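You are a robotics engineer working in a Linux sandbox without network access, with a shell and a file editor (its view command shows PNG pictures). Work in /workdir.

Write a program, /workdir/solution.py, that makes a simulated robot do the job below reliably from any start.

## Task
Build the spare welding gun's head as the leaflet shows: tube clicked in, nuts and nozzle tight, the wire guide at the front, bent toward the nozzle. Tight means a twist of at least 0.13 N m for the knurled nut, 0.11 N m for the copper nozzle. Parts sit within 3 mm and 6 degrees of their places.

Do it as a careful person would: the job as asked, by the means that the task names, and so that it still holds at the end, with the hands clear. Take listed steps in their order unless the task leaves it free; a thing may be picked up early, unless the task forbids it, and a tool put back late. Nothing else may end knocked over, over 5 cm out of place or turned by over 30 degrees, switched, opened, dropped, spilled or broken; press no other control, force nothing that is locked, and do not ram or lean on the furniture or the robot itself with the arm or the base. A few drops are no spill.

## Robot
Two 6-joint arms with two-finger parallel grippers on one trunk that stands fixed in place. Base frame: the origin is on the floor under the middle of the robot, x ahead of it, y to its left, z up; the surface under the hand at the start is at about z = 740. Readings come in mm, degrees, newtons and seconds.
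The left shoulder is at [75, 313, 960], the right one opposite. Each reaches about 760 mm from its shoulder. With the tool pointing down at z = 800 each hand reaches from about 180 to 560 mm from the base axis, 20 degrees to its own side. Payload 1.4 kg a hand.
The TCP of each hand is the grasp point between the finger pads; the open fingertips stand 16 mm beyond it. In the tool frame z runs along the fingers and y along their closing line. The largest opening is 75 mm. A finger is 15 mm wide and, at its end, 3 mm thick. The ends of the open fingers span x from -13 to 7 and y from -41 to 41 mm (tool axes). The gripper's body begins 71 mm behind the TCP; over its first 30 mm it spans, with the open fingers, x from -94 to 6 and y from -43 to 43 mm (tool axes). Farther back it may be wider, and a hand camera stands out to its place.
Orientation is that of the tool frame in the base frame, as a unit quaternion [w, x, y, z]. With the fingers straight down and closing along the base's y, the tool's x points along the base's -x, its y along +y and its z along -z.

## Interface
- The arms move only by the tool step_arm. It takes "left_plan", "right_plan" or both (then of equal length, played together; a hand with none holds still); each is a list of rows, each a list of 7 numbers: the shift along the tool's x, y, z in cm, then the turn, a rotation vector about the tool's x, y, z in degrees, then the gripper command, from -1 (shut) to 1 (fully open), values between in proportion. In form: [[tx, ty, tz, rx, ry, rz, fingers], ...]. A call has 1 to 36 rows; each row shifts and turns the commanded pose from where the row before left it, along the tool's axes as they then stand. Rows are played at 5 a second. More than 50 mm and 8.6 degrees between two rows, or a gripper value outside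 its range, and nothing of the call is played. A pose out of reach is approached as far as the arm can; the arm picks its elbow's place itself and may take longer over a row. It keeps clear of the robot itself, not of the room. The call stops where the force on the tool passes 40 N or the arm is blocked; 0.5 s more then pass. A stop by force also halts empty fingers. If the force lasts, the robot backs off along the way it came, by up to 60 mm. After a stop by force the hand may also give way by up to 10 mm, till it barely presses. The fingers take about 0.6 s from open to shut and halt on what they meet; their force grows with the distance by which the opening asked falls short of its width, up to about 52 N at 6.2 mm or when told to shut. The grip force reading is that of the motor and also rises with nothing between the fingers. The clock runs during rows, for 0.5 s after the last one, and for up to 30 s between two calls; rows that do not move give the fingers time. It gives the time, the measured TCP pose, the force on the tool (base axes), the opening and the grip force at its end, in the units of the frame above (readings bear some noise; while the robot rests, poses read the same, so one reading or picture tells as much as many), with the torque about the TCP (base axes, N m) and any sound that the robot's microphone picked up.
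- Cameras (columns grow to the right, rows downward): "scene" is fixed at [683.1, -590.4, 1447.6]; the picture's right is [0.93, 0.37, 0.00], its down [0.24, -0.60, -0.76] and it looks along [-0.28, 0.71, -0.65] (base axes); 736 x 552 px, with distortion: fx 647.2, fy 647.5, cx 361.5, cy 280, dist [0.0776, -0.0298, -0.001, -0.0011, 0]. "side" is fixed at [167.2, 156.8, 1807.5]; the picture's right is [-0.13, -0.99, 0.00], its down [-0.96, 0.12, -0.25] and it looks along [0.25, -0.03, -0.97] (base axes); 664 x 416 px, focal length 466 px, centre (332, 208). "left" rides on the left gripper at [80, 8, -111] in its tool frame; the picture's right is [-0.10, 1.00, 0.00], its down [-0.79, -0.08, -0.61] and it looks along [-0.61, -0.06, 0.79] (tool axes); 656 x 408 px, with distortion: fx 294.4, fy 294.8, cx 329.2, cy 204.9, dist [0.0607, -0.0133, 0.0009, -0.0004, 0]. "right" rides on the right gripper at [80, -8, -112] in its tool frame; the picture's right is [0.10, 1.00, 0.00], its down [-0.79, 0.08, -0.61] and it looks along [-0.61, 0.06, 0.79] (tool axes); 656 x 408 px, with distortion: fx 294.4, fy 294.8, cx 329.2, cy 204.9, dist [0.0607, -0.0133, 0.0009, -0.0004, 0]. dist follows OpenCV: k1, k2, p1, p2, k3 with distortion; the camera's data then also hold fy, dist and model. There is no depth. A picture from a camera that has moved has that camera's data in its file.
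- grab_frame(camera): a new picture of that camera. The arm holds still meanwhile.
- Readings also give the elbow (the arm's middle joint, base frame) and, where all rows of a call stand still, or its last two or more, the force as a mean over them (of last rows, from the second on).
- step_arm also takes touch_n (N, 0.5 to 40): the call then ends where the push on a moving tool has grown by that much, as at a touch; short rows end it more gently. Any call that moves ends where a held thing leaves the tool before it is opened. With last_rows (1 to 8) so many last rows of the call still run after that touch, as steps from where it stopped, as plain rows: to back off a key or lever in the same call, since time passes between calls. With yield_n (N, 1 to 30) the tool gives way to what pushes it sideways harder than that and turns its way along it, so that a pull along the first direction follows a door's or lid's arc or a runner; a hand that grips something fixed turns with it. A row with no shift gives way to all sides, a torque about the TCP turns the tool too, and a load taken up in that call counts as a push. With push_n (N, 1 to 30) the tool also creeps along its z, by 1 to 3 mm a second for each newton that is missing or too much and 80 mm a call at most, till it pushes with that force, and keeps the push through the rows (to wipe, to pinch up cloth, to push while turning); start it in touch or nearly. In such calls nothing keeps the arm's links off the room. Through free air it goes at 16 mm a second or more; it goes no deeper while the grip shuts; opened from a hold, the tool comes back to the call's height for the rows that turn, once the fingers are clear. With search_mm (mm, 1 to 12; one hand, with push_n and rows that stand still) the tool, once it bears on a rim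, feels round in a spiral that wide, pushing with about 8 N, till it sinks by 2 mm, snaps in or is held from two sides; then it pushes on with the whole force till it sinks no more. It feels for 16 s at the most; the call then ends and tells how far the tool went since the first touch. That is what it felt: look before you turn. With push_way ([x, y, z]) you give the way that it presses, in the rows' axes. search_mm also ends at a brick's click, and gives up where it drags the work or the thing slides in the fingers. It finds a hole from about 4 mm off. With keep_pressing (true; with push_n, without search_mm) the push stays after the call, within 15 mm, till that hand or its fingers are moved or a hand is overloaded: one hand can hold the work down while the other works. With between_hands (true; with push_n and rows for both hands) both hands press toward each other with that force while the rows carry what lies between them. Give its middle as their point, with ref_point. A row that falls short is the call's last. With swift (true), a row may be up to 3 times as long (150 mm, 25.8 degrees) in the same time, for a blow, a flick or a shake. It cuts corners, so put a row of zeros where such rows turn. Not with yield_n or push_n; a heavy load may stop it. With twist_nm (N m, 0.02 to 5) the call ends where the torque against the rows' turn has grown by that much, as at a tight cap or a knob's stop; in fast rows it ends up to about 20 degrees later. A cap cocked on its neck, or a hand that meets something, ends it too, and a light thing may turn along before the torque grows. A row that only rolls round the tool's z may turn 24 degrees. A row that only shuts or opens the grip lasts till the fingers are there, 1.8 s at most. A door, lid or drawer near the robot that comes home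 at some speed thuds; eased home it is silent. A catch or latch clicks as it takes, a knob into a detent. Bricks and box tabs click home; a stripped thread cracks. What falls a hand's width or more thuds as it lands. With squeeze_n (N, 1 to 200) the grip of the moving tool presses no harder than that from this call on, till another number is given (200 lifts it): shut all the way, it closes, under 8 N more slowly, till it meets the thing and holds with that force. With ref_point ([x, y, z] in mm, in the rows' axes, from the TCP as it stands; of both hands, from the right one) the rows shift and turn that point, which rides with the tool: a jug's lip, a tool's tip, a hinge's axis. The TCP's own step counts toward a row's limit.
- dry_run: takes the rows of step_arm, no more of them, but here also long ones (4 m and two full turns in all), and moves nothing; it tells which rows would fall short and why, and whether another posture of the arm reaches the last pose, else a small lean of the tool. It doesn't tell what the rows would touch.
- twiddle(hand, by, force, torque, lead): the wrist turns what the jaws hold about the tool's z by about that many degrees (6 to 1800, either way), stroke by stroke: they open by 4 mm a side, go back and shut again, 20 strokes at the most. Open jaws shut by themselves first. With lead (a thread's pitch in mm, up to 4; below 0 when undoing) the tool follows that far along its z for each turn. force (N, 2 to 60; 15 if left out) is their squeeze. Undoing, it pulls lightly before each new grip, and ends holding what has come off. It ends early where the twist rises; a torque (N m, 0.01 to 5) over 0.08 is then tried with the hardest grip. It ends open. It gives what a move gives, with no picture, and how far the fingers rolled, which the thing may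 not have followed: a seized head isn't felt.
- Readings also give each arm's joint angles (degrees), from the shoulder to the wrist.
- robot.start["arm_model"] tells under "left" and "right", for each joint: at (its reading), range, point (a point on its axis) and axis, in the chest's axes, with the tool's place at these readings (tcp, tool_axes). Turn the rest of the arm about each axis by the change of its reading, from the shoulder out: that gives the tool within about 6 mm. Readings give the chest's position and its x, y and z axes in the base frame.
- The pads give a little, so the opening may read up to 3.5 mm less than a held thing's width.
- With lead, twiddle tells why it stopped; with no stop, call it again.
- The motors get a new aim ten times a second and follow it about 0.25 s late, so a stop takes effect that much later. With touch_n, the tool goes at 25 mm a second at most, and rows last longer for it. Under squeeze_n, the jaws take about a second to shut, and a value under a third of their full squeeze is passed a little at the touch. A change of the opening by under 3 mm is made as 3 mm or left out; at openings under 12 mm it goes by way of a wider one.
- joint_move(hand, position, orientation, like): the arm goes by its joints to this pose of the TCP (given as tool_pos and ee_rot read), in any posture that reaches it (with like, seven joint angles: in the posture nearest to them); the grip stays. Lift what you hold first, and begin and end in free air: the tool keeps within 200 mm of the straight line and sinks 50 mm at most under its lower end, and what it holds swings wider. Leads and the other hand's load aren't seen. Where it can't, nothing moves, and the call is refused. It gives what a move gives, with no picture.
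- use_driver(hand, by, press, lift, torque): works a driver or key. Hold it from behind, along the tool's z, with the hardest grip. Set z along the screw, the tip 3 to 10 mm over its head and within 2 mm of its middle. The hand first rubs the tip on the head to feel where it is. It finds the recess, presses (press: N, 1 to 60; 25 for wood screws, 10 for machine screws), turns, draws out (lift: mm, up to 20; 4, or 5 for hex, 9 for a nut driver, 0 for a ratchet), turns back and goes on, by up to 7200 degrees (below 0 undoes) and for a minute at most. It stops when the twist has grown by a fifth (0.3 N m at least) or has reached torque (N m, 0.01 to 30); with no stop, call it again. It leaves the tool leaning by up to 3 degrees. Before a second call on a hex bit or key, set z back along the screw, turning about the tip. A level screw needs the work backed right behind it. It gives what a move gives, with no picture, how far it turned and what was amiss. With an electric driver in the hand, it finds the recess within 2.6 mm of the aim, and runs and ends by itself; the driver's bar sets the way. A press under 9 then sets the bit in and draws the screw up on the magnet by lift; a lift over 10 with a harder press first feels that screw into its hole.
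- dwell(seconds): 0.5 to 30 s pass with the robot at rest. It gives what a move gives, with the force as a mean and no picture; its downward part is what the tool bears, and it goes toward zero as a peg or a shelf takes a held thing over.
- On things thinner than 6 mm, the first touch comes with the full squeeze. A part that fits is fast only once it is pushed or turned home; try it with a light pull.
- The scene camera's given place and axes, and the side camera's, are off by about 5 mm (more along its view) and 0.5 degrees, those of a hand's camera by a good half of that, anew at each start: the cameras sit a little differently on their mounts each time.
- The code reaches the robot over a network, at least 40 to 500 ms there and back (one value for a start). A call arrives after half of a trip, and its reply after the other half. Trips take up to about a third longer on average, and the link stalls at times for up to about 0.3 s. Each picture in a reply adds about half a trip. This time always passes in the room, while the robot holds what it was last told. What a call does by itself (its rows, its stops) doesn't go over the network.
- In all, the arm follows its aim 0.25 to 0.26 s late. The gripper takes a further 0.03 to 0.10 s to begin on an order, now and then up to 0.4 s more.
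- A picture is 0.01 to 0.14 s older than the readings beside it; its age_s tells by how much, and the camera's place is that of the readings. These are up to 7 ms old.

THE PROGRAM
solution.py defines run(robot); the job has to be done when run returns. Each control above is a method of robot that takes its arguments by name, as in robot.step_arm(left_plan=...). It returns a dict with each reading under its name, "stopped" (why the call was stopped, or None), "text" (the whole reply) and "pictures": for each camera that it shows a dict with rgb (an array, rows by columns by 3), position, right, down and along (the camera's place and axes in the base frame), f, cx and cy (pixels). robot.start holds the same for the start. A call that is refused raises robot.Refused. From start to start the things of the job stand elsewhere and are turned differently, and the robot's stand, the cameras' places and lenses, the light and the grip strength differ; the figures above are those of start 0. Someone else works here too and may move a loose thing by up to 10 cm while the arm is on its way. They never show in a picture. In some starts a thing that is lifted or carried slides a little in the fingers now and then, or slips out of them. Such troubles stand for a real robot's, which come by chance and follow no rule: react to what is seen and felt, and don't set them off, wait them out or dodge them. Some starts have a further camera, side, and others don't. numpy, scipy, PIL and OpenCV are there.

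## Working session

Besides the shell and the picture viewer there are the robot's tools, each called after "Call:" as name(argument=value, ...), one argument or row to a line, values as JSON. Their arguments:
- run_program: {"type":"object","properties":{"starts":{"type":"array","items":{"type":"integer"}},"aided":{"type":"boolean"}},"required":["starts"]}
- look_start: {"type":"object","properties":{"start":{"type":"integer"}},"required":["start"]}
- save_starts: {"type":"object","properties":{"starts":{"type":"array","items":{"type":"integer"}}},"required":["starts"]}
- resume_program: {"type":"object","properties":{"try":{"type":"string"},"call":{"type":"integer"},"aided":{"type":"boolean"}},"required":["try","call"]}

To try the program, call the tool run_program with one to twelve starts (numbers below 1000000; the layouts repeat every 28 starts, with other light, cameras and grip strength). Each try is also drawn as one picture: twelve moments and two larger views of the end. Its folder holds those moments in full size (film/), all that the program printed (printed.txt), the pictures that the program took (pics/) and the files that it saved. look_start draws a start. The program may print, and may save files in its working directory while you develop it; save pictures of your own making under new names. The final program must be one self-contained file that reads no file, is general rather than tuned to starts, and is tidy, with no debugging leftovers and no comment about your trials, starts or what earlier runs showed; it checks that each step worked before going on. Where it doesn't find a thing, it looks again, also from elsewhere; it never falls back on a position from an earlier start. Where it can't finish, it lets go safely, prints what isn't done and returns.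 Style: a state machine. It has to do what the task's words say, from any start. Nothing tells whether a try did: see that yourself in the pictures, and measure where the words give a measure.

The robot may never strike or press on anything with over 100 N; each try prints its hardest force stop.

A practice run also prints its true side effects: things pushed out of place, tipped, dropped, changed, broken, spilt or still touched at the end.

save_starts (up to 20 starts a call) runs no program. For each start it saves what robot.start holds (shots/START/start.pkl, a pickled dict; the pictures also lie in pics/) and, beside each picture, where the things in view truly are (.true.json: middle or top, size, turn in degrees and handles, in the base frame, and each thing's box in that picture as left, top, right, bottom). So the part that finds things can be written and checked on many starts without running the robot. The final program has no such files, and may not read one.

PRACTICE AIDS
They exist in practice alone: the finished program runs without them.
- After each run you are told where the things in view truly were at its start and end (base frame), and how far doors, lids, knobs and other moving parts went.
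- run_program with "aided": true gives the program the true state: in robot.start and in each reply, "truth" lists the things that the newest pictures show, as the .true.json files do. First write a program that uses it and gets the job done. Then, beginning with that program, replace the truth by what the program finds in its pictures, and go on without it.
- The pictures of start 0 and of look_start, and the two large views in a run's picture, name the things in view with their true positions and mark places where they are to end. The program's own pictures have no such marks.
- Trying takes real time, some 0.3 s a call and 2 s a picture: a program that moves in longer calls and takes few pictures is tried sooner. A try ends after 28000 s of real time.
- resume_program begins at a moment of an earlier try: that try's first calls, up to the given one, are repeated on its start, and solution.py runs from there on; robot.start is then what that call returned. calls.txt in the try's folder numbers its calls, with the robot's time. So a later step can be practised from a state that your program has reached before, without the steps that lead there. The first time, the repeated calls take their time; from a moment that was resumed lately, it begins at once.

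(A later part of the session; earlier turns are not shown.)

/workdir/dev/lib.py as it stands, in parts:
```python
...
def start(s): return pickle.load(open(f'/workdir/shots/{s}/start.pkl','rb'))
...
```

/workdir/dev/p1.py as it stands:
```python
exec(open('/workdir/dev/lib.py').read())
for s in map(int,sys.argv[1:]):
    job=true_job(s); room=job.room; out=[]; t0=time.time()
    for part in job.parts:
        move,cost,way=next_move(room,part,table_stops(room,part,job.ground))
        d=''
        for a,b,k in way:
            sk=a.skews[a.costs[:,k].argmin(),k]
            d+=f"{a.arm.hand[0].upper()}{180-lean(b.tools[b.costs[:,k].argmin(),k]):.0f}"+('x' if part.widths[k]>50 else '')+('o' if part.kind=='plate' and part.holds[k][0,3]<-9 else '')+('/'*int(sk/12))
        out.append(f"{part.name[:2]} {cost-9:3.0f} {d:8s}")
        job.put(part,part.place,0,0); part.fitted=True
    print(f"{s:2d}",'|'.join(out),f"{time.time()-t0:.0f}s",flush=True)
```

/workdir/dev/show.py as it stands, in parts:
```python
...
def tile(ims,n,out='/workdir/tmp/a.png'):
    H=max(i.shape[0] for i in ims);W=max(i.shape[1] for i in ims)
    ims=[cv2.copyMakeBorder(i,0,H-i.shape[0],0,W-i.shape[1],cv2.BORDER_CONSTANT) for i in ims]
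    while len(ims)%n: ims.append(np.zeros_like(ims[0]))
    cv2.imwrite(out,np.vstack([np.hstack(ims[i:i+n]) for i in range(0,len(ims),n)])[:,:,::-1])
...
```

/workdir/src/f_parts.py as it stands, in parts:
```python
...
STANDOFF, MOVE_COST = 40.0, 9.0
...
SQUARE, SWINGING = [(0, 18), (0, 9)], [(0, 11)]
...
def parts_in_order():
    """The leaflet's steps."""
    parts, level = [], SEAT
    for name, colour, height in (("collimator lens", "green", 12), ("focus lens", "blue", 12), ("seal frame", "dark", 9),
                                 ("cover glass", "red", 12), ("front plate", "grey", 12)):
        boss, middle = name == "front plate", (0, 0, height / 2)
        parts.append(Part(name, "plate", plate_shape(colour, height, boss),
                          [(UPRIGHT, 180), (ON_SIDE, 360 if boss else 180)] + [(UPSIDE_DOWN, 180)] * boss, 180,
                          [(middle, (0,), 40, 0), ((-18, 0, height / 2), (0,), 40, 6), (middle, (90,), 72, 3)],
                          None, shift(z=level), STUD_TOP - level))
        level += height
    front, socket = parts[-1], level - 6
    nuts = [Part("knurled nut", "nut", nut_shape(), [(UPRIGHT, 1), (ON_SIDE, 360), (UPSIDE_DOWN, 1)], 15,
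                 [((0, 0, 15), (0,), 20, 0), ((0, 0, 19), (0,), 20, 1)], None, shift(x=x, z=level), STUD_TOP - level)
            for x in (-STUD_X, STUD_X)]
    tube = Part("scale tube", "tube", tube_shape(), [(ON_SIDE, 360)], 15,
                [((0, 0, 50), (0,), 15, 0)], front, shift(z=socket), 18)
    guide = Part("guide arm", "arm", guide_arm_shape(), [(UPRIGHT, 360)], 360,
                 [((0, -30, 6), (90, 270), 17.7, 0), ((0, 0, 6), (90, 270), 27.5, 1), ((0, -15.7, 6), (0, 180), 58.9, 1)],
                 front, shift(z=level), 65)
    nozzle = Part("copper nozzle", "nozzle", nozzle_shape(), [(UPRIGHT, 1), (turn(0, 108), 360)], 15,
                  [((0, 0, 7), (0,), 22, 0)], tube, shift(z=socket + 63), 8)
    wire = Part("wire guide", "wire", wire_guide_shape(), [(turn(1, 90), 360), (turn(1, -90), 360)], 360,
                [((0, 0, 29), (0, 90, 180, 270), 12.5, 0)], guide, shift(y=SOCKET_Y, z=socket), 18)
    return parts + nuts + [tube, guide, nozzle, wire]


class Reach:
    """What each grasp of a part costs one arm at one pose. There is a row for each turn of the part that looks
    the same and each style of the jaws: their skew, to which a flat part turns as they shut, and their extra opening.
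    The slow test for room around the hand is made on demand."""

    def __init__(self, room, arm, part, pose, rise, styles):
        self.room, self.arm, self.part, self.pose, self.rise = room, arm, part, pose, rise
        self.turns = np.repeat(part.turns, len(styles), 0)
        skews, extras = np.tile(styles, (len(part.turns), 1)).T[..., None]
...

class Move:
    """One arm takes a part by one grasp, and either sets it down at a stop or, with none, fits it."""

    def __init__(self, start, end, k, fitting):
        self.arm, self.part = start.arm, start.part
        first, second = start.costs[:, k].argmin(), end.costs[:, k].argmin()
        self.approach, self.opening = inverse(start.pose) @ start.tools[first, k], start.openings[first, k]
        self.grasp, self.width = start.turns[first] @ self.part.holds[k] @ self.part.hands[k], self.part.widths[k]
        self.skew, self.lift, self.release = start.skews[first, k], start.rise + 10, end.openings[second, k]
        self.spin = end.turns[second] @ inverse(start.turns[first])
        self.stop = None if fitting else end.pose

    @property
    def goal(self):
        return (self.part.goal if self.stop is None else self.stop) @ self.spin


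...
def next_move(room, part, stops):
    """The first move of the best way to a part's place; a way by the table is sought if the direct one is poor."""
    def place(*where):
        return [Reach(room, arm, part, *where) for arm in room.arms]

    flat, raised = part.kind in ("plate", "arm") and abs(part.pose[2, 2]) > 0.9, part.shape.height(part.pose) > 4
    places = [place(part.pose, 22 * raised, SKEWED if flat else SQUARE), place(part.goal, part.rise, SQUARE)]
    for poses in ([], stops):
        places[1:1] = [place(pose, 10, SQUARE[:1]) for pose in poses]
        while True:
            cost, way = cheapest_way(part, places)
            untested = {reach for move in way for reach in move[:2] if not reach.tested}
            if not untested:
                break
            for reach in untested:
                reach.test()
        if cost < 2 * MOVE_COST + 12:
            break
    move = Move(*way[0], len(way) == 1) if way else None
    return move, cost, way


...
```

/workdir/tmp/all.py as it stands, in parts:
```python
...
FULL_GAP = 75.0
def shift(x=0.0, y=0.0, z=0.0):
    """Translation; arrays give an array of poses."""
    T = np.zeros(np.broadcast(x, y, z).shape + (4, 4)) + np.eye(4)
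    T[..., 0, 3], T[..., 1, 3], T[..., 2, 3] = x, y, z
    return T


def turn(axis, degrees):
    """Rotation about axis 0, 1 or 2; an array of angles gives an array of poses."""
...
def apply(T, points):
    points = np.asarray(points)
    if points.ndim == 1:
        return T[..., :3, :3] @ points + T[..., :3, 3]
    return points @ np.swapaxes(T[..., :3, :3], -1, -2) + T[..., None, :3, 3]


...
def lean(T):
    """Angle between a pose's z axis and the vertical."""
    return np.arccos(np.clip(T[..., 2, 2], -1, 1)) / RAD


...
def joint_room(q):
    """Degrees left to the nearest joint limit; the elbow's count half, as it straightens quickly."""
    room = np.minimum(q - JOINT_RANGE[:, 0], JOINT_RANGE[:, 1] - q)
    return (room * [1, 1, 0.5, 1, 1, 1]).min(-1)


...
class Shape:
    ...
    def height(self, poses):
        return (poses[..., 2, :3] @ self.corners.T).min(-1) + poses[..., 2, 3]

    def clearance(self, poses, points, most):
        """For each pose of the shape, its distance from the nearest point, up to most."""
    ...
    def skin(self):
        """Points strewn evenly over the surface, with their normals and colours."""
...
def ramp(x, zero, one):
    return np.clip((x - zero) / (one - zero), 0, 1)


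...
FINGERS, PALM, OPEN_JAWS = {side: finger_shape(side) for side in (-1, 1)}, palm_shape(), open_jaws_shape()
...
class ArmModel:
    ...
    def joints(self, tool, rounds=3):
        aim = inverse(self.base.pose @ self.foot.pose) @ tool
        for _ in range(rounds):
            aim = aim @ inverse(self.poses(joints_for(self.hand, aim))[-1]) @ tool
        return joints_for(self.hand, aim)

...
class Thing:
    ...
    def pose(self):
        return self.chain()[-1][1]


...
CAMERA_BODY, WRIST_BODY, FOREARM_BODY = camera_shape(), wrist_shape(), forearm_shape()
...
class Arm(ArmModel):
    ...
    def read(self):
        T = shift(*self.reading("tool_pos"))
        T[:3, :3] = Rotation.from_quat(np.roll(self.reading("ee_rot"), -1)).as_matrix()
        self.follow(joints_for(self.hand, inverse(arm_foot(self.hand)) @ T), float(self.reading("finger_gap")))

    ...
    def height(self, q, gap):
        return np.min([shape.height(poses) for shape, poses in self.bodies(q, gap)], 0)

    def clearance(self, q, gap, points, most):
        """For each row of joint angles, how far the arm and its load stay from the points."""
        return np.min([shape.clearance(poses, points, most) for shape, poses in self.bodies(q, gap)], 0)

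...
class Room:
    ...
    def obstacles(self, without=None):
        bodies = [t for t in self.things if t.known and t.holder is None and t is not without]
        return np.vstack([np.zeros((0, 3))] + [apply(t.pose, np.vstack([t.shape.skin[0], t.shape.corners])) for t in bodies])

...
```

View /workdir/tmp/a.png

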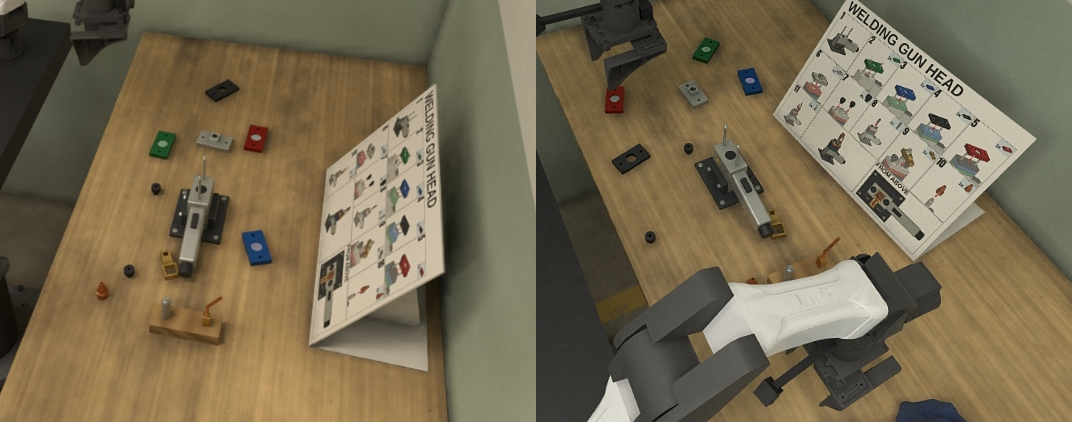

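```bash
cd /workdir; python - <<'E'
p='/workdir/src/f_parts.py'; s=open(p).read()
def rep(a,b,cnt=1):
    global s
    assert s.count(a)>=1,a
    s=s.replace(a,b)
rep('''[((0, -30, 6), (90, 270), 17.7, 0), ((0, 0, 6), (90, 270), 27.5, 1), ((0, -15.7, 6), (0, 180), 58.9, 1)],
                 front''','''[((0, -30, 6), (90, 270), 17.7, 0), ((0, 0, 6), (90, 270), 27.5, 1), ((0, -15.7, 6), (0, 180), 58.9, 2),
                  ((-12, 0, 9), (90, 270), 3.5, 8), ((12, 0, 9), (90, 270), 3.5, 8)], front''')
old=s[s.index('class Reach:'):s.index('class Move:')]
new='''def backed_off(tool, upward, distance=STANDOFF):
    """The open hand comes and goes along its fingers or, where that is blocked, from above."""
    return shift(z=distance) @ tool if upward else tool @ shift(z=-distance)


class Reach:
    """What each grasp of a part costs one arm at one pose. There is a row for each turn of the part that looks
    the same and each style of the jaws: their skew, to which a flat part turns as they shut, and their extra opening.
    The slow test for room around the hand is made on demand."""

    def __init__(self, room, arm, part, pose, rise, styles, fitting=False):
        self.room, self.arm, self.part, self.pose, self.rise = room, arm, part, pose, rise
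        self.turns = np.repeat(part.turns, len(styles), 0)
        skews, extras = np.tile(styles, (len(part.turns), 1)).T[..., None]
        self.tools = pose @ self.turns[:, None] @ part.holds @ turn(2, skews) @ part.hands
        self.openings = np.minimum(part.widths + extras, FULL_GAP)
        self.skews = np.broadcast_to(np.abs(skews), self.openings.shape)
        tilts = 180 - lean(self.tools)
        self.own = self.skews / 6 + (tilts / 32) ** 2 + fitting * 14 * ramp(tilts, 32, 52)
        self.costs, self.upward = np.full(tilts.shape, np.inf), np.zeros(tilts.shape, bool)
        self.tested = False
        able = (FINGERS[1].height(self.tools) > 0) & (CAMERA_BODY.height(self.tools) > 0) & (tilts < 105)
        able &= (self.skews == 0) | (part.widths < 50)
        self.costs[able] = self.own[able] + self._cost(joint_room(arm.joints(self.tools[able], 0)), 12)

    @staticmethod
    def _cost(free, clear):
        return np.where((clear > 0.8) & (free > 3), 6 / np.maximum(clear, 0.8) + 50 / np.maximum(free, 3), np.inf)

    def test(self):
        arm, able = self.arm, np.isfinite(self.costs)
        others = self.room.obstacles(self.part)
        with_part = np.vstack([others, apply(self.pose, self.part.shape.skin[0])])

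        def cost_at(moved, points):
            q, gaps = arm.joints(moved(self.tools[able]), 1), self.openings[able]
            return self._cost(joint_room(q), np.minimum(arm.clearance(q, gaps, points, 12), 2 * arm.height(q, gaps) - 1.5))

        self.costs[able] = cost_at(lambda T: T, with_part)
        able = np.isfinite(self.costs)
        outs = np.array([np.maximum(*(cost_at(lambda T: backed_off(T, upward, d), with_part) for d in (18, STANDOFF))) + upward
                         for upward in (False, True)])
        risen = cost_at(lambda T: shift(z=self.rise + 10) @ T, others)
        self.costs[able] = self.own[able] + np.max([self.costs[able], outs.min(0), risen], 0)
        self.upward[able] = outs.argmin(0)
        self.tested = True


'''
s=s.replace(old,new)
rep('''        self.skew, self.lift, self.release = start.skews[first, k], start.rise + 10, end.openings[second, k]
''','''        self.skew, self.lift, self.release = start.skews[first, k], start.rise + 10, end.openings[second, k]
        self.in_upward, self.out_upward = start.upward[first, k], end.upward[second, k]
''')
rep('place(part.goal, part.rise, SQUARE)','place(part.goal, part.rise, SQUARE, True)')
open(p,'w').write(s)
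E
export OMP_NUM_THREADS=1; (python dev/p1.py $(seq 0 13) > tmp/p1a.txt &  python dev/p1.py $(seq 14 27) > tmp/p1b.txt; wait); cat tmp/p1a.txt tmp/p1b.txt | sed 's/  */ /g; s/|kn.*|sc/|sc/'
```

```text
 0 co 13 L20 |fo 13 L25 |se 13 L25 |co 14 L30 |fr 14 L20 |sc 12 R35 |gu 33 L20L20 |co 28 R80 |wi 14 R35 33s
 1 co 15 L30 |fo 44 L55o/ |se 21 L30x |co 22 L30x |fr 23 L30x |sc 15 R35 |gu 18 L35 |co 18 L35 |wi 14 R35 27s
 2 co 19 L30// |fo 13 L20 |se 14 L25 |co 15 L30 |fr 13 L20 |sc 12 R35 |gu 28 R40/// |co 12 L30 |wi 14 R35 31s
 3 co 22 L35// |fo 15 L30 |se 16 L30 |co 16 L30 |fr 15 L30 |sc 8 R30 |gu 15 R30 |co 13 L30 |wi 11 R30 30s
 4 co 9 L0 |fo 11 L0 |se 9 L10 |co 9 L10 |fr 11 L20 |sc 7 L30 |gu 13 L10/ |co 12 L30 |wi 21 L30 32s
 5 co 27 R45 |fo 25 R40/ |se 21 R35/ |co 29 L40x |fr 27 L45 |sc 6 R25 |gu 17 R25/// |co 31 R80 |wi 10 R30 34s
 6 co 19 R35 |fo 16 L30 |se 15 L30 |co 15 L30 |fr 18 L35 |sc 8 R30 |gu 13 L30 |co 14 R30 |wi 11 R30 36s
 7 co 20 L30x |fo 15 L30 |se 16 L30 |co 15 L30 |fr 14 L30 |sc 8 R30 |gu 37 R25L30 |co 28 R80 |wi 11 R30 43s
 8 co 13 L25 |fo 12 L20 |se 19 L35 |co 13 L20 |fr 15 L25/ |sc 12 R35 |gu 23 L35// |co 12 L30 |wi 14 R35 29s
 9 co 27 L45 |fo 13 R20 |se 16 R30 |co 13 R20 |fr 17 R35 |sc 6 R25 |gu 16 R30x |co 11 R25 |wi 10 R30 36s
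10 co 14 L30 |fo 16 L30 |se 17 L30 |co 22 L40 |fr 16 L30 |sc 8 R30 |gu 41 R50L30 |co 30 R80 |wi 11 R30 33s
11 co 46 R50//L30|fo 20 L30x |se 20 L30x |co 14 L30 |fr 20 L30x |sc 20 R45 |gu 14 L30 |co 13 L30 |wi 22 R40 22s
12 co 16 L30 |fo 15 L30 |se 29 L40// |co 16 L30 |fr 15 L30 |sc 8 R30 |gu 14 R30 |co 28 R80 |wi 11 R30 36s
13 co 18 L35 |fo 15 L30 |se 23 R30x |co 15 L30 |fr 16 L30 |sc 8 R30 |gu 14 R30 |co 14 R30 |wi 11 R30 34s
14 co 12 R20 |fo 22 R40 |se 27 R40 |co 20 R30x |fr 27 L45 |sc 6 R25 |gu 11 R20 |co 11 R25 |wi 10 R30 30s
15 co 16 L30/ |fo 11 L10 |se 11 L10 |co 12 L10 |fr 17 L30/ |sc 11 L35 |gu 28 R0L20 |co 11 L25 |wi 24 R45 28s
16 co 14 L30 |fo 15 L30 |se 16 L30 |co 15 L30 |fr 14 L30 |sc 8 R30 |gu 30 R0L30 |co 13 L30 |wi 11 R30 35s
17 co 15 L30 |fo 25 L35x |se 16 L30 |co 14 L30 |fr 15 L30 |sc 8 R30 |gu 34 R20L30 |co 30 R80 |wi 11 R30 42s
18 co 21 L30x |fo 15 L30 |se 16 L30 |co 14 L30 |fr 15 L30 |sc 8 R30 |gu 39 R20//L30|co 13 R30 |wi 11 R30 44s
19 co 15 L30 |fo 15 L30 |se 21 R30x |co 15 L30 |fr 17 L30 |sc 8 R30 |gu 13 L30 |co 14 R30 |wi 11 R30 36s
20 co 12 R20 |fo 13 R25 |se 17 R30 |co 24 R35x |fr 28 L40x |sc 6 R25 |gu 15 R30 |co 12 R25 |wi 10 R30 30s
21 co 12 L20 |fo 12 L20 |se 15 L30 |co 13 L25 |fr 29 R40o |sc 12 R35 |gu 30 R0L20 |co 11 L25 |wi 14 R35 33s
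22 co 14 L30 |fo 22 L30x |se 11 L10 |co 11 L10 |fr 11 L10 |sc 11 L35 |gu inf |co 11 L25 |wi 24 R45 40s
23 co 15 L30 |fo 16 L30 |se 17 L30 |co 15 L30 |fr 29 L40/// |sc 8 R30 |gu 13 L30 |co 30 R80 |wi 11 R30 39s
24 co 27 R35/// |fo 13 R20 |se 13 R25 |co 27 L45 |fr 25 R35x |sc 6 R25 |gu 13 R20 |co 32 R60 |wi 10 R30 32s
25 co 13 L30 |fo 20 L30x |se 11 L10 |co 11 L20 |fr 13 L20 |sc 11 L35 |gu 17 L30x |co 10 L25 |wi 24 R45 23s
26 co 15 R30 |fo 20 L30x |se 16 R30 |co 23 L35/ |fr 20 L35 |sc 7 R30 |gu 17 R25/ |co 31 R60 |wi 10 R30 37s
27 co 16 L30 |fo 15 L30 |se 15 L30 |co 15 L30 |fr 17 L30 |sc 8 R30 |gu 15 R30 |co 29 R80 |wi 11 R30 33s
```

```bash
cd /workdir; ls; wc -l src/*.py dev/*.py; cat dev/mk.sh; cat src/a_geometry.py
```

```text
dev
pics
runs
shots
solution.py
src
start0
tmp
   158 src/a_geometry.py
   326 src/b_shapes.py
   166 src/c_vision.py
   284 src/d_world.py
   182 src/e_motion.py
   174 src/f_parts.py
   212 src/g_job.py
     7 dev/a1.py
     5 dev/a2.py
    13 dev/a3.py
    80 dev/base.py
    33 dev/c1.py
    12 dev/c2.py
    15 dev/c3.py
    12 dev/c4.py
    32 dev/c5.py
    24 dev/c6.py
    25 dev/c7.py
    68 dev/devtail.py
    43 dev/e1.py
    33 dev/e2.py
    24 dev/e3.py
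    38 dev/f1.py
    34 dev/f2.py
    87 dev/geo.py
    11 dev/k1.py
     8 dev/k2.py
    11 dev/k3.py
    14 dev/k4.py
    27 dev/kinfit.py
     8 dev/l1.py
     6 dev/l2.py
    19 dev/l3.py
    55 dev/lib.py
    11 dev/n1.py
    27 dev/n2.py
    26 dev/n3.py
    15 dev/n4.py
    16 dev/n5.py
    15 dev/n6.py
    12 dev/p1.py
    18 dev/p2.py
    12 dev/p3.py
    17 dev/s1.py
    35 dev/show.py
    15 dev/t1.py
    27 dev/t2.py
    11 dev/t3.py
   110 dev/vis0.py
    26 dev/w1.py
    35 dev/w2.py
    25 dev/w3.py
    29 dev/x1.py
    11 dev/x2.py
    33 dev/x3.py
    13 dev/x4.py
    19 dev/x5.py
    12 dev/x6.py
    14 dev/x7.py
  2830 total
#!/bin/bash
# mk.sh [tail.py]: solution.py = src/*.py + devtail + tail
cd /workdir; cat src/*.py ${1:+dev/devtail.py dev/$1} > solution.py; python -c "import ast;ast.parse(open('solution.py').read())" && wc -l solution.py
"""Builds the welding gun's head as its leaflet shows.

Everything is planned in the gun's frame: origin on the table under the head, x toward the grip,
y toward the back, z up (mm, degrees). The hand cameras are matched to edge models of the gun and
of the parts; each match also refines a model of the arms' errors. A state machine (class Job)
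takes the parts one by one through finding, picking, fitting, fastening and checking.
"""
import math

import cv2
import numpy as np
from scipy.spatial import ConvexHull, cKDTree
from scipy.spatial.transform import Rotation

# ---------------------------------------------------------------------------------------------
# Poses and arm kinematics
# ---------------------------------------------------------------------------------------------

RAD = math.pi / 180
EX, EY, EZ = np.eye(3)
HANDS = ("left", "right")
SIDE = {"left": 1, "right": -1}
OTHER = {"left": "right", "right": "left"}
JOINT_RANGE = np.array([[-148, 173], [-88, 118], [24, 175], [-88, 88], [20, 160], [-118, 118]], float)
SHOULDER = np.array([60.0, 300.0, 960.0])
UPPER_ARM, FOREARM, WRIST_LINK = 264.0, np.array([-60.0, 0.0, 245.0]), 74.0
WRIST_TO_TCP = np.array([44.0, 0.0, 166.3])
FULL_GAP = 75.0


def shift(x=0.0, y=0.0, z=0.0):
    """Translation; arrays give an array of poses."""
    T = np.zeros(np.broadcast(x, y, z).shape + (4, 4)) + np.eye(4)
    T[..., 0, 3], T[..., 1, 3], T[..., 2, 3] = x, y, z
    return T


def turn(axis, degrees):
    """Rotation about axis 0, 1 or 2; an array of angles gives an array of poses."""
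    a = np.asarray(degrees, float) * RAD
    i, j = (axis + 1) % 3, (axis + 2) % 3
    T = np.zeros(a.shape + (4, 4))
    T[..., 3, 3] = T[..., axis, axis] = 1
    T[..., i, i] = T[..., j, j] = np.cos(a)
    T[..., j, i] = np.sin(a)
    T[..., i, j] = -T[..., j, i]
    return T


def inverse(T):
    out = np.zeros(T.shape)
    Rt = np.swapaxes(T[..., :3, :3], -1, -2)
    out[..., :3, :3] = Rt
    out[..., :3, 3] = -(Rt @ T[..., :3, 3:])[..., 0]
    out[..., 3, 3] = 1
    return out


def apply(T, points):
    points = np.asarray(points)
    if points.ndim == 1:
        return T[..., :3, :3] @ points + T[..., :3, 3]
    return points @ np.swapaxes(T[..., :3, :3], -1, -2) + T[..., None, :3, 3]


def twist(v):
    """Pose from a shift (mm) and a rotation vector (degrees)."""
    T = shift(*v[:3])
    T[:3, :3] = Rotation.from_rotvec(np.asarray(v[3:]) * RAD).as_matrix()
    return T


def untwist(T):
    return np.r_[T[:3, 3], Rotation.from_matrix(T[:3, :3]).as_rotvec() / RAD]


def adjoint(T):
    """Carries a small twist from the frame T into its parent's."""
    A = np.zeros((6, 6))
    A[:3, :3] = A[3:, 3:] = T[:3, :3]
    A[:3, 3:] = np.cross(T[:3, 3], T[:3, :3].T).T * RAD
    return A


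def blend(A, B, share):
    return A @ twist(untwist(inverse(A) @ B) * share)


def norm(v):
    return np.linalg.norm(v, axis=-1)


def within(points, corners, margin):
    """Which points lie in the box around the corners."""
    return ((points > corners.min(0) - margin) & (points < corners.max(0) + margin)).all(-1)


def lean(T):
    """Angle between a pose's z axis and the vertical."""
    return np.arccos(np.clip(T[..., 2, 2], -1, 1)) / RAD


def heading(T):
    return math.degrees(math.atan2(T[1, 0] - T[0, 1], T[0, 0] + T[1, 1]))


def tool_axes(azimuth, tilt):
    """Fingers pointing down and, by tilt, toward azimuth; the camera trails behind them."""
    return turn(2, azimuth) @ turn(1, 180 - np.asarray(tilt, float))


def arm_foot(hand):
    return shift(*(SHOULDER * [1, SIDE[hand], 1]))


def camera_mount(hand):
    right, along = np.array([-0.097 * SIDE[hand], 0.9953, 0]), np.array([-0.6085, -0.0593 * SIDE[hand], 0.7913])
    T = shift(80, 7.8 * SIDE[hand], -111.4)
    T[:3, :3] = Rotation.from_matrix(np.c_[right, np.cross(along, right), along]).as_matrix()
    return T


def links(hand, q, flaws=(np.eye(4),) * 7):
    """Poses after each of the six joints, and of the TCP, in the arm's own frame."""
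    s = SIDE[hand]
    steps = (turn(2, -s * q[..., 0]), shift(x=20) @ turn(1, q[..., 1]), shift(z=UPPER_ARM) @ turn(1, q[..., 2]),
             shift(*FOREARM) @ turn(1, q[..., 3]), shift(z=WRIST_LINK) @ turn(0, s * (90 - q[..., 4])),
             turn(2, -s * q[..., 5]), shift(*WRIST_TO_TCP))
    poses = [np.eye(4)]
    for step, flaw in zip(steps, flaws):
        poses.append(poses[-1] @ step @ flaw)
    return poses[1:]


def joints_for(hand, T):
    """Joint angles for TCP poses in the arm's own frame; out of reach the elbow comes out straight."""
    s = SIDE[hand]
    W = apply(T, -WRIST_TO_TCP)
    swing = np.arctan2(W[..., 1], W[..., 0]) / RAD
    R = turn(2, -swing) @ T
    yaw = np.arccos(np.clip(-s * R[..., 1, 2], -1, 1)) / RAD
    pitch = np.arctan2(R[..., 0, 2], R[..., 2, 2]) / RAD % 360
    U = inverse(turn(1, pitch) @ turn(0, -s * (yaw - 90))) @ R
    roll = -s * np.arctan2(U[..., 1, 0], U[..., 0, 0]) / RAD
    out = np.hypot(W[..., 0], W[..., 1]) - 20 - WRIST_LINK * np.sin(pitch * RAD)
    up = W[..., 2] - WRIST_LINK * np.cos(pitch * RAD)
    a, b = UPPER_ARM, norm(FOREARM)
    bend = np.arccos(np.clip((out ** 2 + up ** 2 - a * a - b * b) / (2 * a * b), -1, 1))
    shoulder = (np.arctan2(out, up) - np.arctan2(b * np.sin(bend), a + b * np.cos(bend))) / RAD
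    elbow = (bend - math.atan2(FOREARM[0], FOREARM[2])) / RAD
    return np.stack([-s * swing, shoulder, elbow, pitch - shoulder - elbow, yaw, roll], -1)


def joint_room(q):
    """Degrees left to the nearest joint limit; the elbow's count half, as it straightens quickly."""
    room = np.minimum(q - JOINT_RANGE[:, 0], JOINT_RANGE[:, 1] - q)
    return (room * [1, 1, 0.5, 1, 1, 1]).min(-1)
```

```bash
cd /workdir; cat src/b_shapes.py
```

```text
# ---------------------------------------------------------------------------------------------
# Shapes: convex solids (for hiding, colour and clearance) and the edges that pictures show
# ---------------------------------------------------------------------------------------------

class Solid:
    def __init__(self, corners, colour):
        hull = ConvexHull(corners)
        self.corners, self.colour = np.asarray(corners, float), colour
        self.faces = self.corners[hull.simplices]
        self.normals = hull.equations[:, :3]
        self.planes = hull.equations[np.unique(hull.equations.round(3), axis=0, return_index=True)[1]]
        self.centre = (self.corners.min(0) + self.corners.max(0)) / 2
        self.radius = norm(self.corners - self.centre).max()

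    def distance(self, points):
        return (points @ self.planes[:, :3].T + self.planes[:, 3]).max(-1)

    def cuts(self, points, eye, grow, start):
        """Whether the solid lies on the way from each point to the eye, from start (mm) on."""
        way = eye - points
        way /= norm(way)[:, None]
        hit = norm(np.cross(self.centre - points, way)) < self.radius + max(grow, 0)
        near = np.flatnonzero(hit)
        height = points[near] @ self.planes[:, :3].T + self.planes[:, 3] - grow
        rate = way[near] @ self.planes[:, :3].T + 1e-9
        at = -height / rate
        enter = np.maximum(np.where(rate < 0, at, -np.inf).max(1), start)
        leave = np.minimum(np.where(rate > 0, at, np.inf).min(1), norm(eye - points[near]))
        hit[near] = enter < leave
        return hit


class Shape:
    """An edge sample holds: point, tangent, the normals of its two faces, rounding, kind.
    Kind 0 is a fixed edge; kinds -1 and 1 are the two outlines of a cone, which follow the eye."""

    def __init__(self):
        self.solids = []
        self.samples = np.zeros((0, 14))
        self._skin = None

    def _add(self, points, tangent, n1, n2, rounding=0.0, kind=0):
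        rows = np.zeros((len(points), 14))
        rows[:, :3], rows[:, 3:6], rows[:, 6:9], rows[:, 9:12] = points, tangent, n1, n2
        rows[:, 12], rows[:, 13] = rounding, kind
        self.samples = np.vstack([self.samples, rows])

    def line(self, a, b, n1, n2=None, rounding=0.0):
        a, b = np.array(a, float), np.array(b, float)
        length = norm(b - a)
        end = min(1.5 / length, 0.3)
        share = np.linspace(end, 1 - end, max(2, round(1.8 * math.sqrt(length))))
        self._add(a + share[:, None] * (b - a), (b - a) / length, n1, n1 if n2 is None else n2, rounding)

    def outline(self, corners, normal):
        for i, corner in enumerate(corners):
            self.line(corner, corners[i - 1], normal)

    def square(self, centre, half):
        self.outline([np.array(centre) + [a * half, b * half, 0] for a, b in ((1, 1), (-1, 1), (-1, -1), (1, -1))], EZ)

    def circle(self, centre, radius, up=1, slope=None, at=np.eye(4)):
        a = np.linspace(0, 2 * math.pi, round(8 + 2 * radius), endpoint=False)
        out = np.c_[np.cos(a), np.sin(a), 0 * a]
        R = at[:3, :3]
        side = up * EZ if slope is None else (out + slope * EZ) / math.hypot(1, slope)
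        self._add(apply(at, centre + radius * out), np.cross(EZ, out) @ R.T, up * R[:, 2], side @ R.T)

    def block(self, low, high, colour, at=np.eye(4)):
        corners = [[x, y, z] for x in (low[0], high[0]) for y in (low[1], high[1]) for z in (low[2], high[2])]
        self.solids.append(Solid(apply(at, corners), colour))

    def box_edges(self, low, high, rounding=0.0, skip=(), at=np.eye(4)):
        ends = {-1: np.array(low, float) + rounding, 1: np.array(high, float) - rounding}
        for k in range(3):
            i, j = (k + 1) % 3, (k + 2) % 3
            for a, b in ((1, 1), (-1, 1), (-1, -1), (1, -1)):
                if (i, a) in skip or (j, b) in skip:
                    continue
                start = ends[-1].copy()
                start[i], start[j] = ends[a][i], ends[b][j]
                stop = start.copy()
                stop[k] = ends[1][k]
                self.line(apply(at, start), apply(at, stop), a * at[:3, i], b * at[:3, j], rounding)

    def box(self, low, high, colour, rounding=0.0, skip=(), at=np.eye(4)):
        self.block(np.array(low) + 0.3 * rounding, np.array(high) - 0.3 * rounding, colour, at)
        self.box_edges(low, high, rounding, skip, at)

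    def rod(self, z0, z1, r0, r1, colour, at=np.eye(4)):
        a = np.linspace(0, 2 * math.pi, 16, endpoint=False)
        rings = [np.c_[r * np.cos(a), r * np.sin(a), z + 0 * a] for z, r in ((z0, r0), (z1, r1))]
        self.solids.append(Solid(apply(at, np.vstack(rings)), colour))

    def cone(self, z0, z1, r0, r1, colour, rims=(True, True), at=np.eye(4)):
        self.rod(z0, z1, r0, r1, colour, at)
        slope = (r0 - r1) / (z1 - z0)
        for shown, z, r, up in zip(rims, (z0, z1), (r0, r1), (-1, 1)):
            if shown:
                self.circle(z * EZ, r, up, slope, at)
        share = np.linspace(0, 1, round(2 + 2.5 * math.sqrt(z1 - z0)))[1:-1]
        for kind in (-1, 1):
            self._add(apply(at, np.outer(z0 + share * (z1 - z0), EZ)), at[:3, 2], slope * EX, 0,
                      r0 + share * (r1 - r0), kind)

    def edges(self, eye):
        """Points and tangents of the edges that face the eye."""
        P, T, n1, n2 = (self.samples[:, i:i + 3] for i in (0, 3, 6, 9))
        r, kind = self.samples[:, 12], self.samples[:, 13]
        sight = eye - P
        along = (sight * T).sum(1)
        across = sight - along[:, None] * T
        far = norm(across) + 1e-9
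        across /= far[:, None]
        aside = np.cross(T, across)
        sight /= norm(sight)[:, None]
        f1, f2 = (n1 * sight).sum(1), (n2 * sight).sum(1)
        outer = (f1 > 0) != (f2 > 0)
        seen = (np.maximum(f1, f2) > 0.1) & (outer | ((r < 1.01) & (np.minimum(f1, f2) > 0.08)))
        out = np.where(outer[:, None], aside * np.sign((aside * (n1 + n2)).sum(1))[:, None], (n1 + n2) * 0.707)
        cone = kind != 0
        cos = np.clip((r - n1[:, 0] * along) / far, -1, 1)
        seen[cone] = np.abs(cos[cone]) < 0.9
        out[cone] = (across * cos[:, None] + aside * (kind * np.sqrt(1 - cos ** 2))[:, None])[cone]
        tangent = T - np.where(cone, n1[:, 0], 0)[:, None] * out
        return (P + r[:, None] * out)[seen], tangent[seen]

    def hides(self, points, eye, grow=-0.2, start=0.4):
        hidden = np.zeros(len(points), bool)
        for solid in self.solids:
            hidden |= solid.cuts(points, eye, grow, start)
        return hidden

    def distance(self, points):
        return np.min([solid.distance(points) for solid in self.solids], 0)

    def height(self, poses):
        return (poses[..., 2, :3] @ self.corners.T).min(-1) + poses[..., 2, 3]

    def clearance(self, poses, points, most):
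        """For each pose of the shape, its distance from the nearest point, up to most."""
        corners, gaps = self.corners, np.full(len(poses), float(most))
        for first in range(0, len(poses), 40):
            some = poses[first:first + 40]
            near = points[within(points, apply(some, corners).reshape(-1, 3), most)]
            local = apply(inverse(some), near)
            which, close = np.nonzero(within(local, corners, most))
            np.minimum.at(gaps, first + which, self.distance(local[which, close]))
        return gaps

    @property
    def corners(self):
        return np.vstack([solid.corners for solid in self.solids])

    @property
    def skin(self):
        """Points strewn evenly over the surface, with their normals and colours."""
        if self._skin is None:
            rng = np.random.default_rng(0)
            faces = np.vstack([s.faces for s in self.solids])
            normals = np.vstack([s.normals for s in self.solids])
            colours = np.array([s.colour for s in self.solids for _ in s.faces])
            area = norm(np.cross(faces[:, 1] - faces[:, 0], faces[:, 2] - faces[:, 0]))
            pick = rng.choice(len(faces), 500, p=area / area.sum())
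            points = (faces[pick] * rng.dirichlet([1, 1, 1], len(pick))[:, :, None]).sum(1)
            bare = self.distance(points + 0.2 * normals[pick]) > 0
            self._skin = points[bare], normals[pick][bare], colours[pick][bare]
        return self._skin


SEAT, STUD_X, STUD_TOP = 82.0, 26.0, 148.0
SOCKET_Y, LEAFLET_WIDTH = -36.0, 420.0
BLOCK_TOP, TUBE_IN_BLOCK, WIRE_IN_BLOCK = 26.0, (0, -35, 8), (0, 35, 8)
FOOT, FAR_END = (2, -1), (1, 1)


def gun_shape():
    s = Shape()
    s.box((-60, -50, 0), (60, 50, 7.7), "dark")
    for a in (-1, 1):
        for b in (-1, 1):
            s.circle(np.array([50 * a, 40 * b, 9.3]), 4.5)
        s.block((-34, 20 * a, 8), (34, 32 * a, 41.5), "dark")
        s.line((-32, 20 * a, 41.5), (32, 20 * a, 41.5), EZ)
        s.cone(SEAT, STUD_TOP - 2.5, 2.45, 2.45, "grey", (False, False), shift(x=a * STUD_X))
        s.rod(STUD_TOP - 2.5, STUD_TOP, 2.45, 1.3, "grey", shift(x=a * STUD_X))
    s.box((-36, -20, 8), (36, 20, SEAT), "grey", 3.3, [FOOT])
    s.circle((SEAT + 0.2) * EZ, 11.0)
    s.outline([(-21.3, -20.1, 53.9), (-6.7, -20.1, 53.9), (-14, -20.1, 69)], -EY)
    grip = shift(36, 0, 70.5) @ turn(1, 11.3)
    s.block((-3, -15.5, -38), (109, 15.5, 1), "grey", grip)
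    s.box((16, -5.85, -3), (45.8, 5.85, 7.2), "dark", 1.5, [FOOT], grip)
    s.rod(109, 123, 13, 13, "dark", grip @ shift(z=-19.4) @ turn(1, 90))
    return s


def plate_shape(colour, height, boss=False):
    s = Shape()
    s.box((-36, -20, 0), (36, 20, height), colour, 0.5)
    for z, up in ((height, 1), (0, -1)):
        for a in (-1, 1):
            s.circle(np.array([a * STUD_X, 0, z]), 2.95, up)
        if not boss:
            s.circle(z * EZ, 10.9, up)
    if boss:
        s.box((-9.5, -9.5, height - 0.5), (9.5, 9.5, 24), colour, 0.5, [FOOT])
        s.circle(24 * EZ, 6.25)
    return s


def nut_shape():
    s = Shape()
    s.cone(0, 9.5, 6, 6, "dark", (True, False))
    s.cone(9.5, 20.9, 9.9, 9.9, "dark")
    s.circle(20.9 * EZ, 2.7)
    s.circle(0 * EZ, 2.7, -1)
    return s


def tube_shape():
    s = Shape()
    s.cone(0, 18, 6, 6, "grey", (True, False))
    s.cone(18, 63, 7.5, 7.5, "grey")
    s.cone(63, 71, 4.7, 4.7, "grey", (False, True))
    return s


def guide_arm_shape():
    s = Shape()
    for quarter in range(4):
        s.block((10.2, -13.75, 0), (13.75, 13.75, 11.8), "brass", turn(2, 90 * quarter))
    s.box_edges((-13.75, -13.75, 0), (13.75, 13.75, 11.8), 0.5)
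    s.box((-8.85, -45.1, 0), (8.85, -13.7, 11.8), "brass", 0.5, [FAR_END])
    s.square((0, 0, 11.8), 10.2)
    s.square((0, SOCKET_Y, 11.8), 4.5)
    return s


def nozzle_shape():
    s = Shape()
    s.cone(0, 13.7, 11, 11, "copper")
    s.cone(13.7, 36, 10.3, 3.0, "copper", (False, True))
    s.circle(0 * EZ, 5.3, -1)
    return s


def wire_guide_shape():
    s = Shape()
    s.box((-4, -4, 0), (4, 4, 18.2), "brass", 0.3, [(2, 1)])
    s.box((-6.25, -6.25, 18), (6.25, 6.25, 37.8), "brass", 0.5)
    s.cone(37.8, 66, 2.55, 2.55, "copper", (False, False))
    s.cone(0, 42, 2.55, 2.55, "copper", (False, True), shift(z=66) @ turn(0, -29.5))
    return s


def block_shape():
    s = Shape()
    s.box((-21.9, -60, 0), (21.9, 60, BLOCK_TOP - 0.2), "wood")
    return s


def stand_shape():
    """The tube and the wire guide as far as they stand out of their block."""
    s = Shape()
    for part, offset in ((tube_shape(), TUBE_IN_BLOCK), (wire_guide_shape(), WIRE_IN_BLOCK)):
        s.solids += [Solid(solid.corners + offset, solid.colour) for solid in part.solids[1:]]
        samples = part.samples + np.pad(offset, (0, 11))
        s.samples = np.vstack([s.samples, samples[samples[:, 2] >= BLOCK_TOP]])
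    return s


def leaflet_shape():
    """The sheet, with the origin at the middle of its lower edge."""
    s = Shape()
    s.block((-LEAFLET_WIDTH / 2, 0, 0), (LEAFLET_WIDTH / 2, 3, 297), "white", turn(0, -27))
    return s


FINGER_CUTS = ((16, -6, 2.8), (0, -25, 5), (-14, -39, 9.5), (-35, -70, 16), (-47, -95, 21), (-71, -95, 21))
FINGER_FRONT = 6.5


def finger_shape(side):
    """One finger in the tool's frame, its pad in the plane y = 0."""
    s = Shape()
    cuts = [[(x, y, z) for x in (back, FINGER_FRONT) for y in (0, side * thick)] for z, back, thick in FINGER_CUTS]
    s.solids = [Solid(a + b, "dark") for a, b in zip(cuts, cuts[1:])]
    return s


def open_jaws_shape():
    """The outline of the open fingers as their own camera sees it."""
    s = Shape()
    for side in (-1, 1):
        for path in ([(6.5, 2.15, 14.5), (6.5, 6.95, -13), (6.5, 18.35, -40)], [(-8.4, 0, 14), (-42.9, 2.6, -17)]):
            path = [(x, side * (FULL_GAP / 2 + y), z) for x, y, z in path]
            for a, b in zip(path, path[1:]):
                s.line(a, b, EX)
    return s


def palm_shape():
    s = Shape()
    s.block((-94, -43, -92), (6, 43, -60), "dark")
    s.block((-96, -30, -200), (-14, 30, -92), "dark")
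    return s


def camera_shape():
    s = Shape()
    s.block((-14, -12, -129), (85, 12, -115), "dark")
    s.block((-12, -21, -24), (12, 21, 1), "dark", shift(80, 0, -111.4) @ turn(1, -37.5))
    return s


def wrist_shape():
    s = Shape()
    s.block((-102, -32, 40), (32, 32, 108), "dark")
    return s


def forearm_shape():
    s = Shape()
    s.block((-95, -40, 60), (-25, 40, 280), "white")
    return s
```

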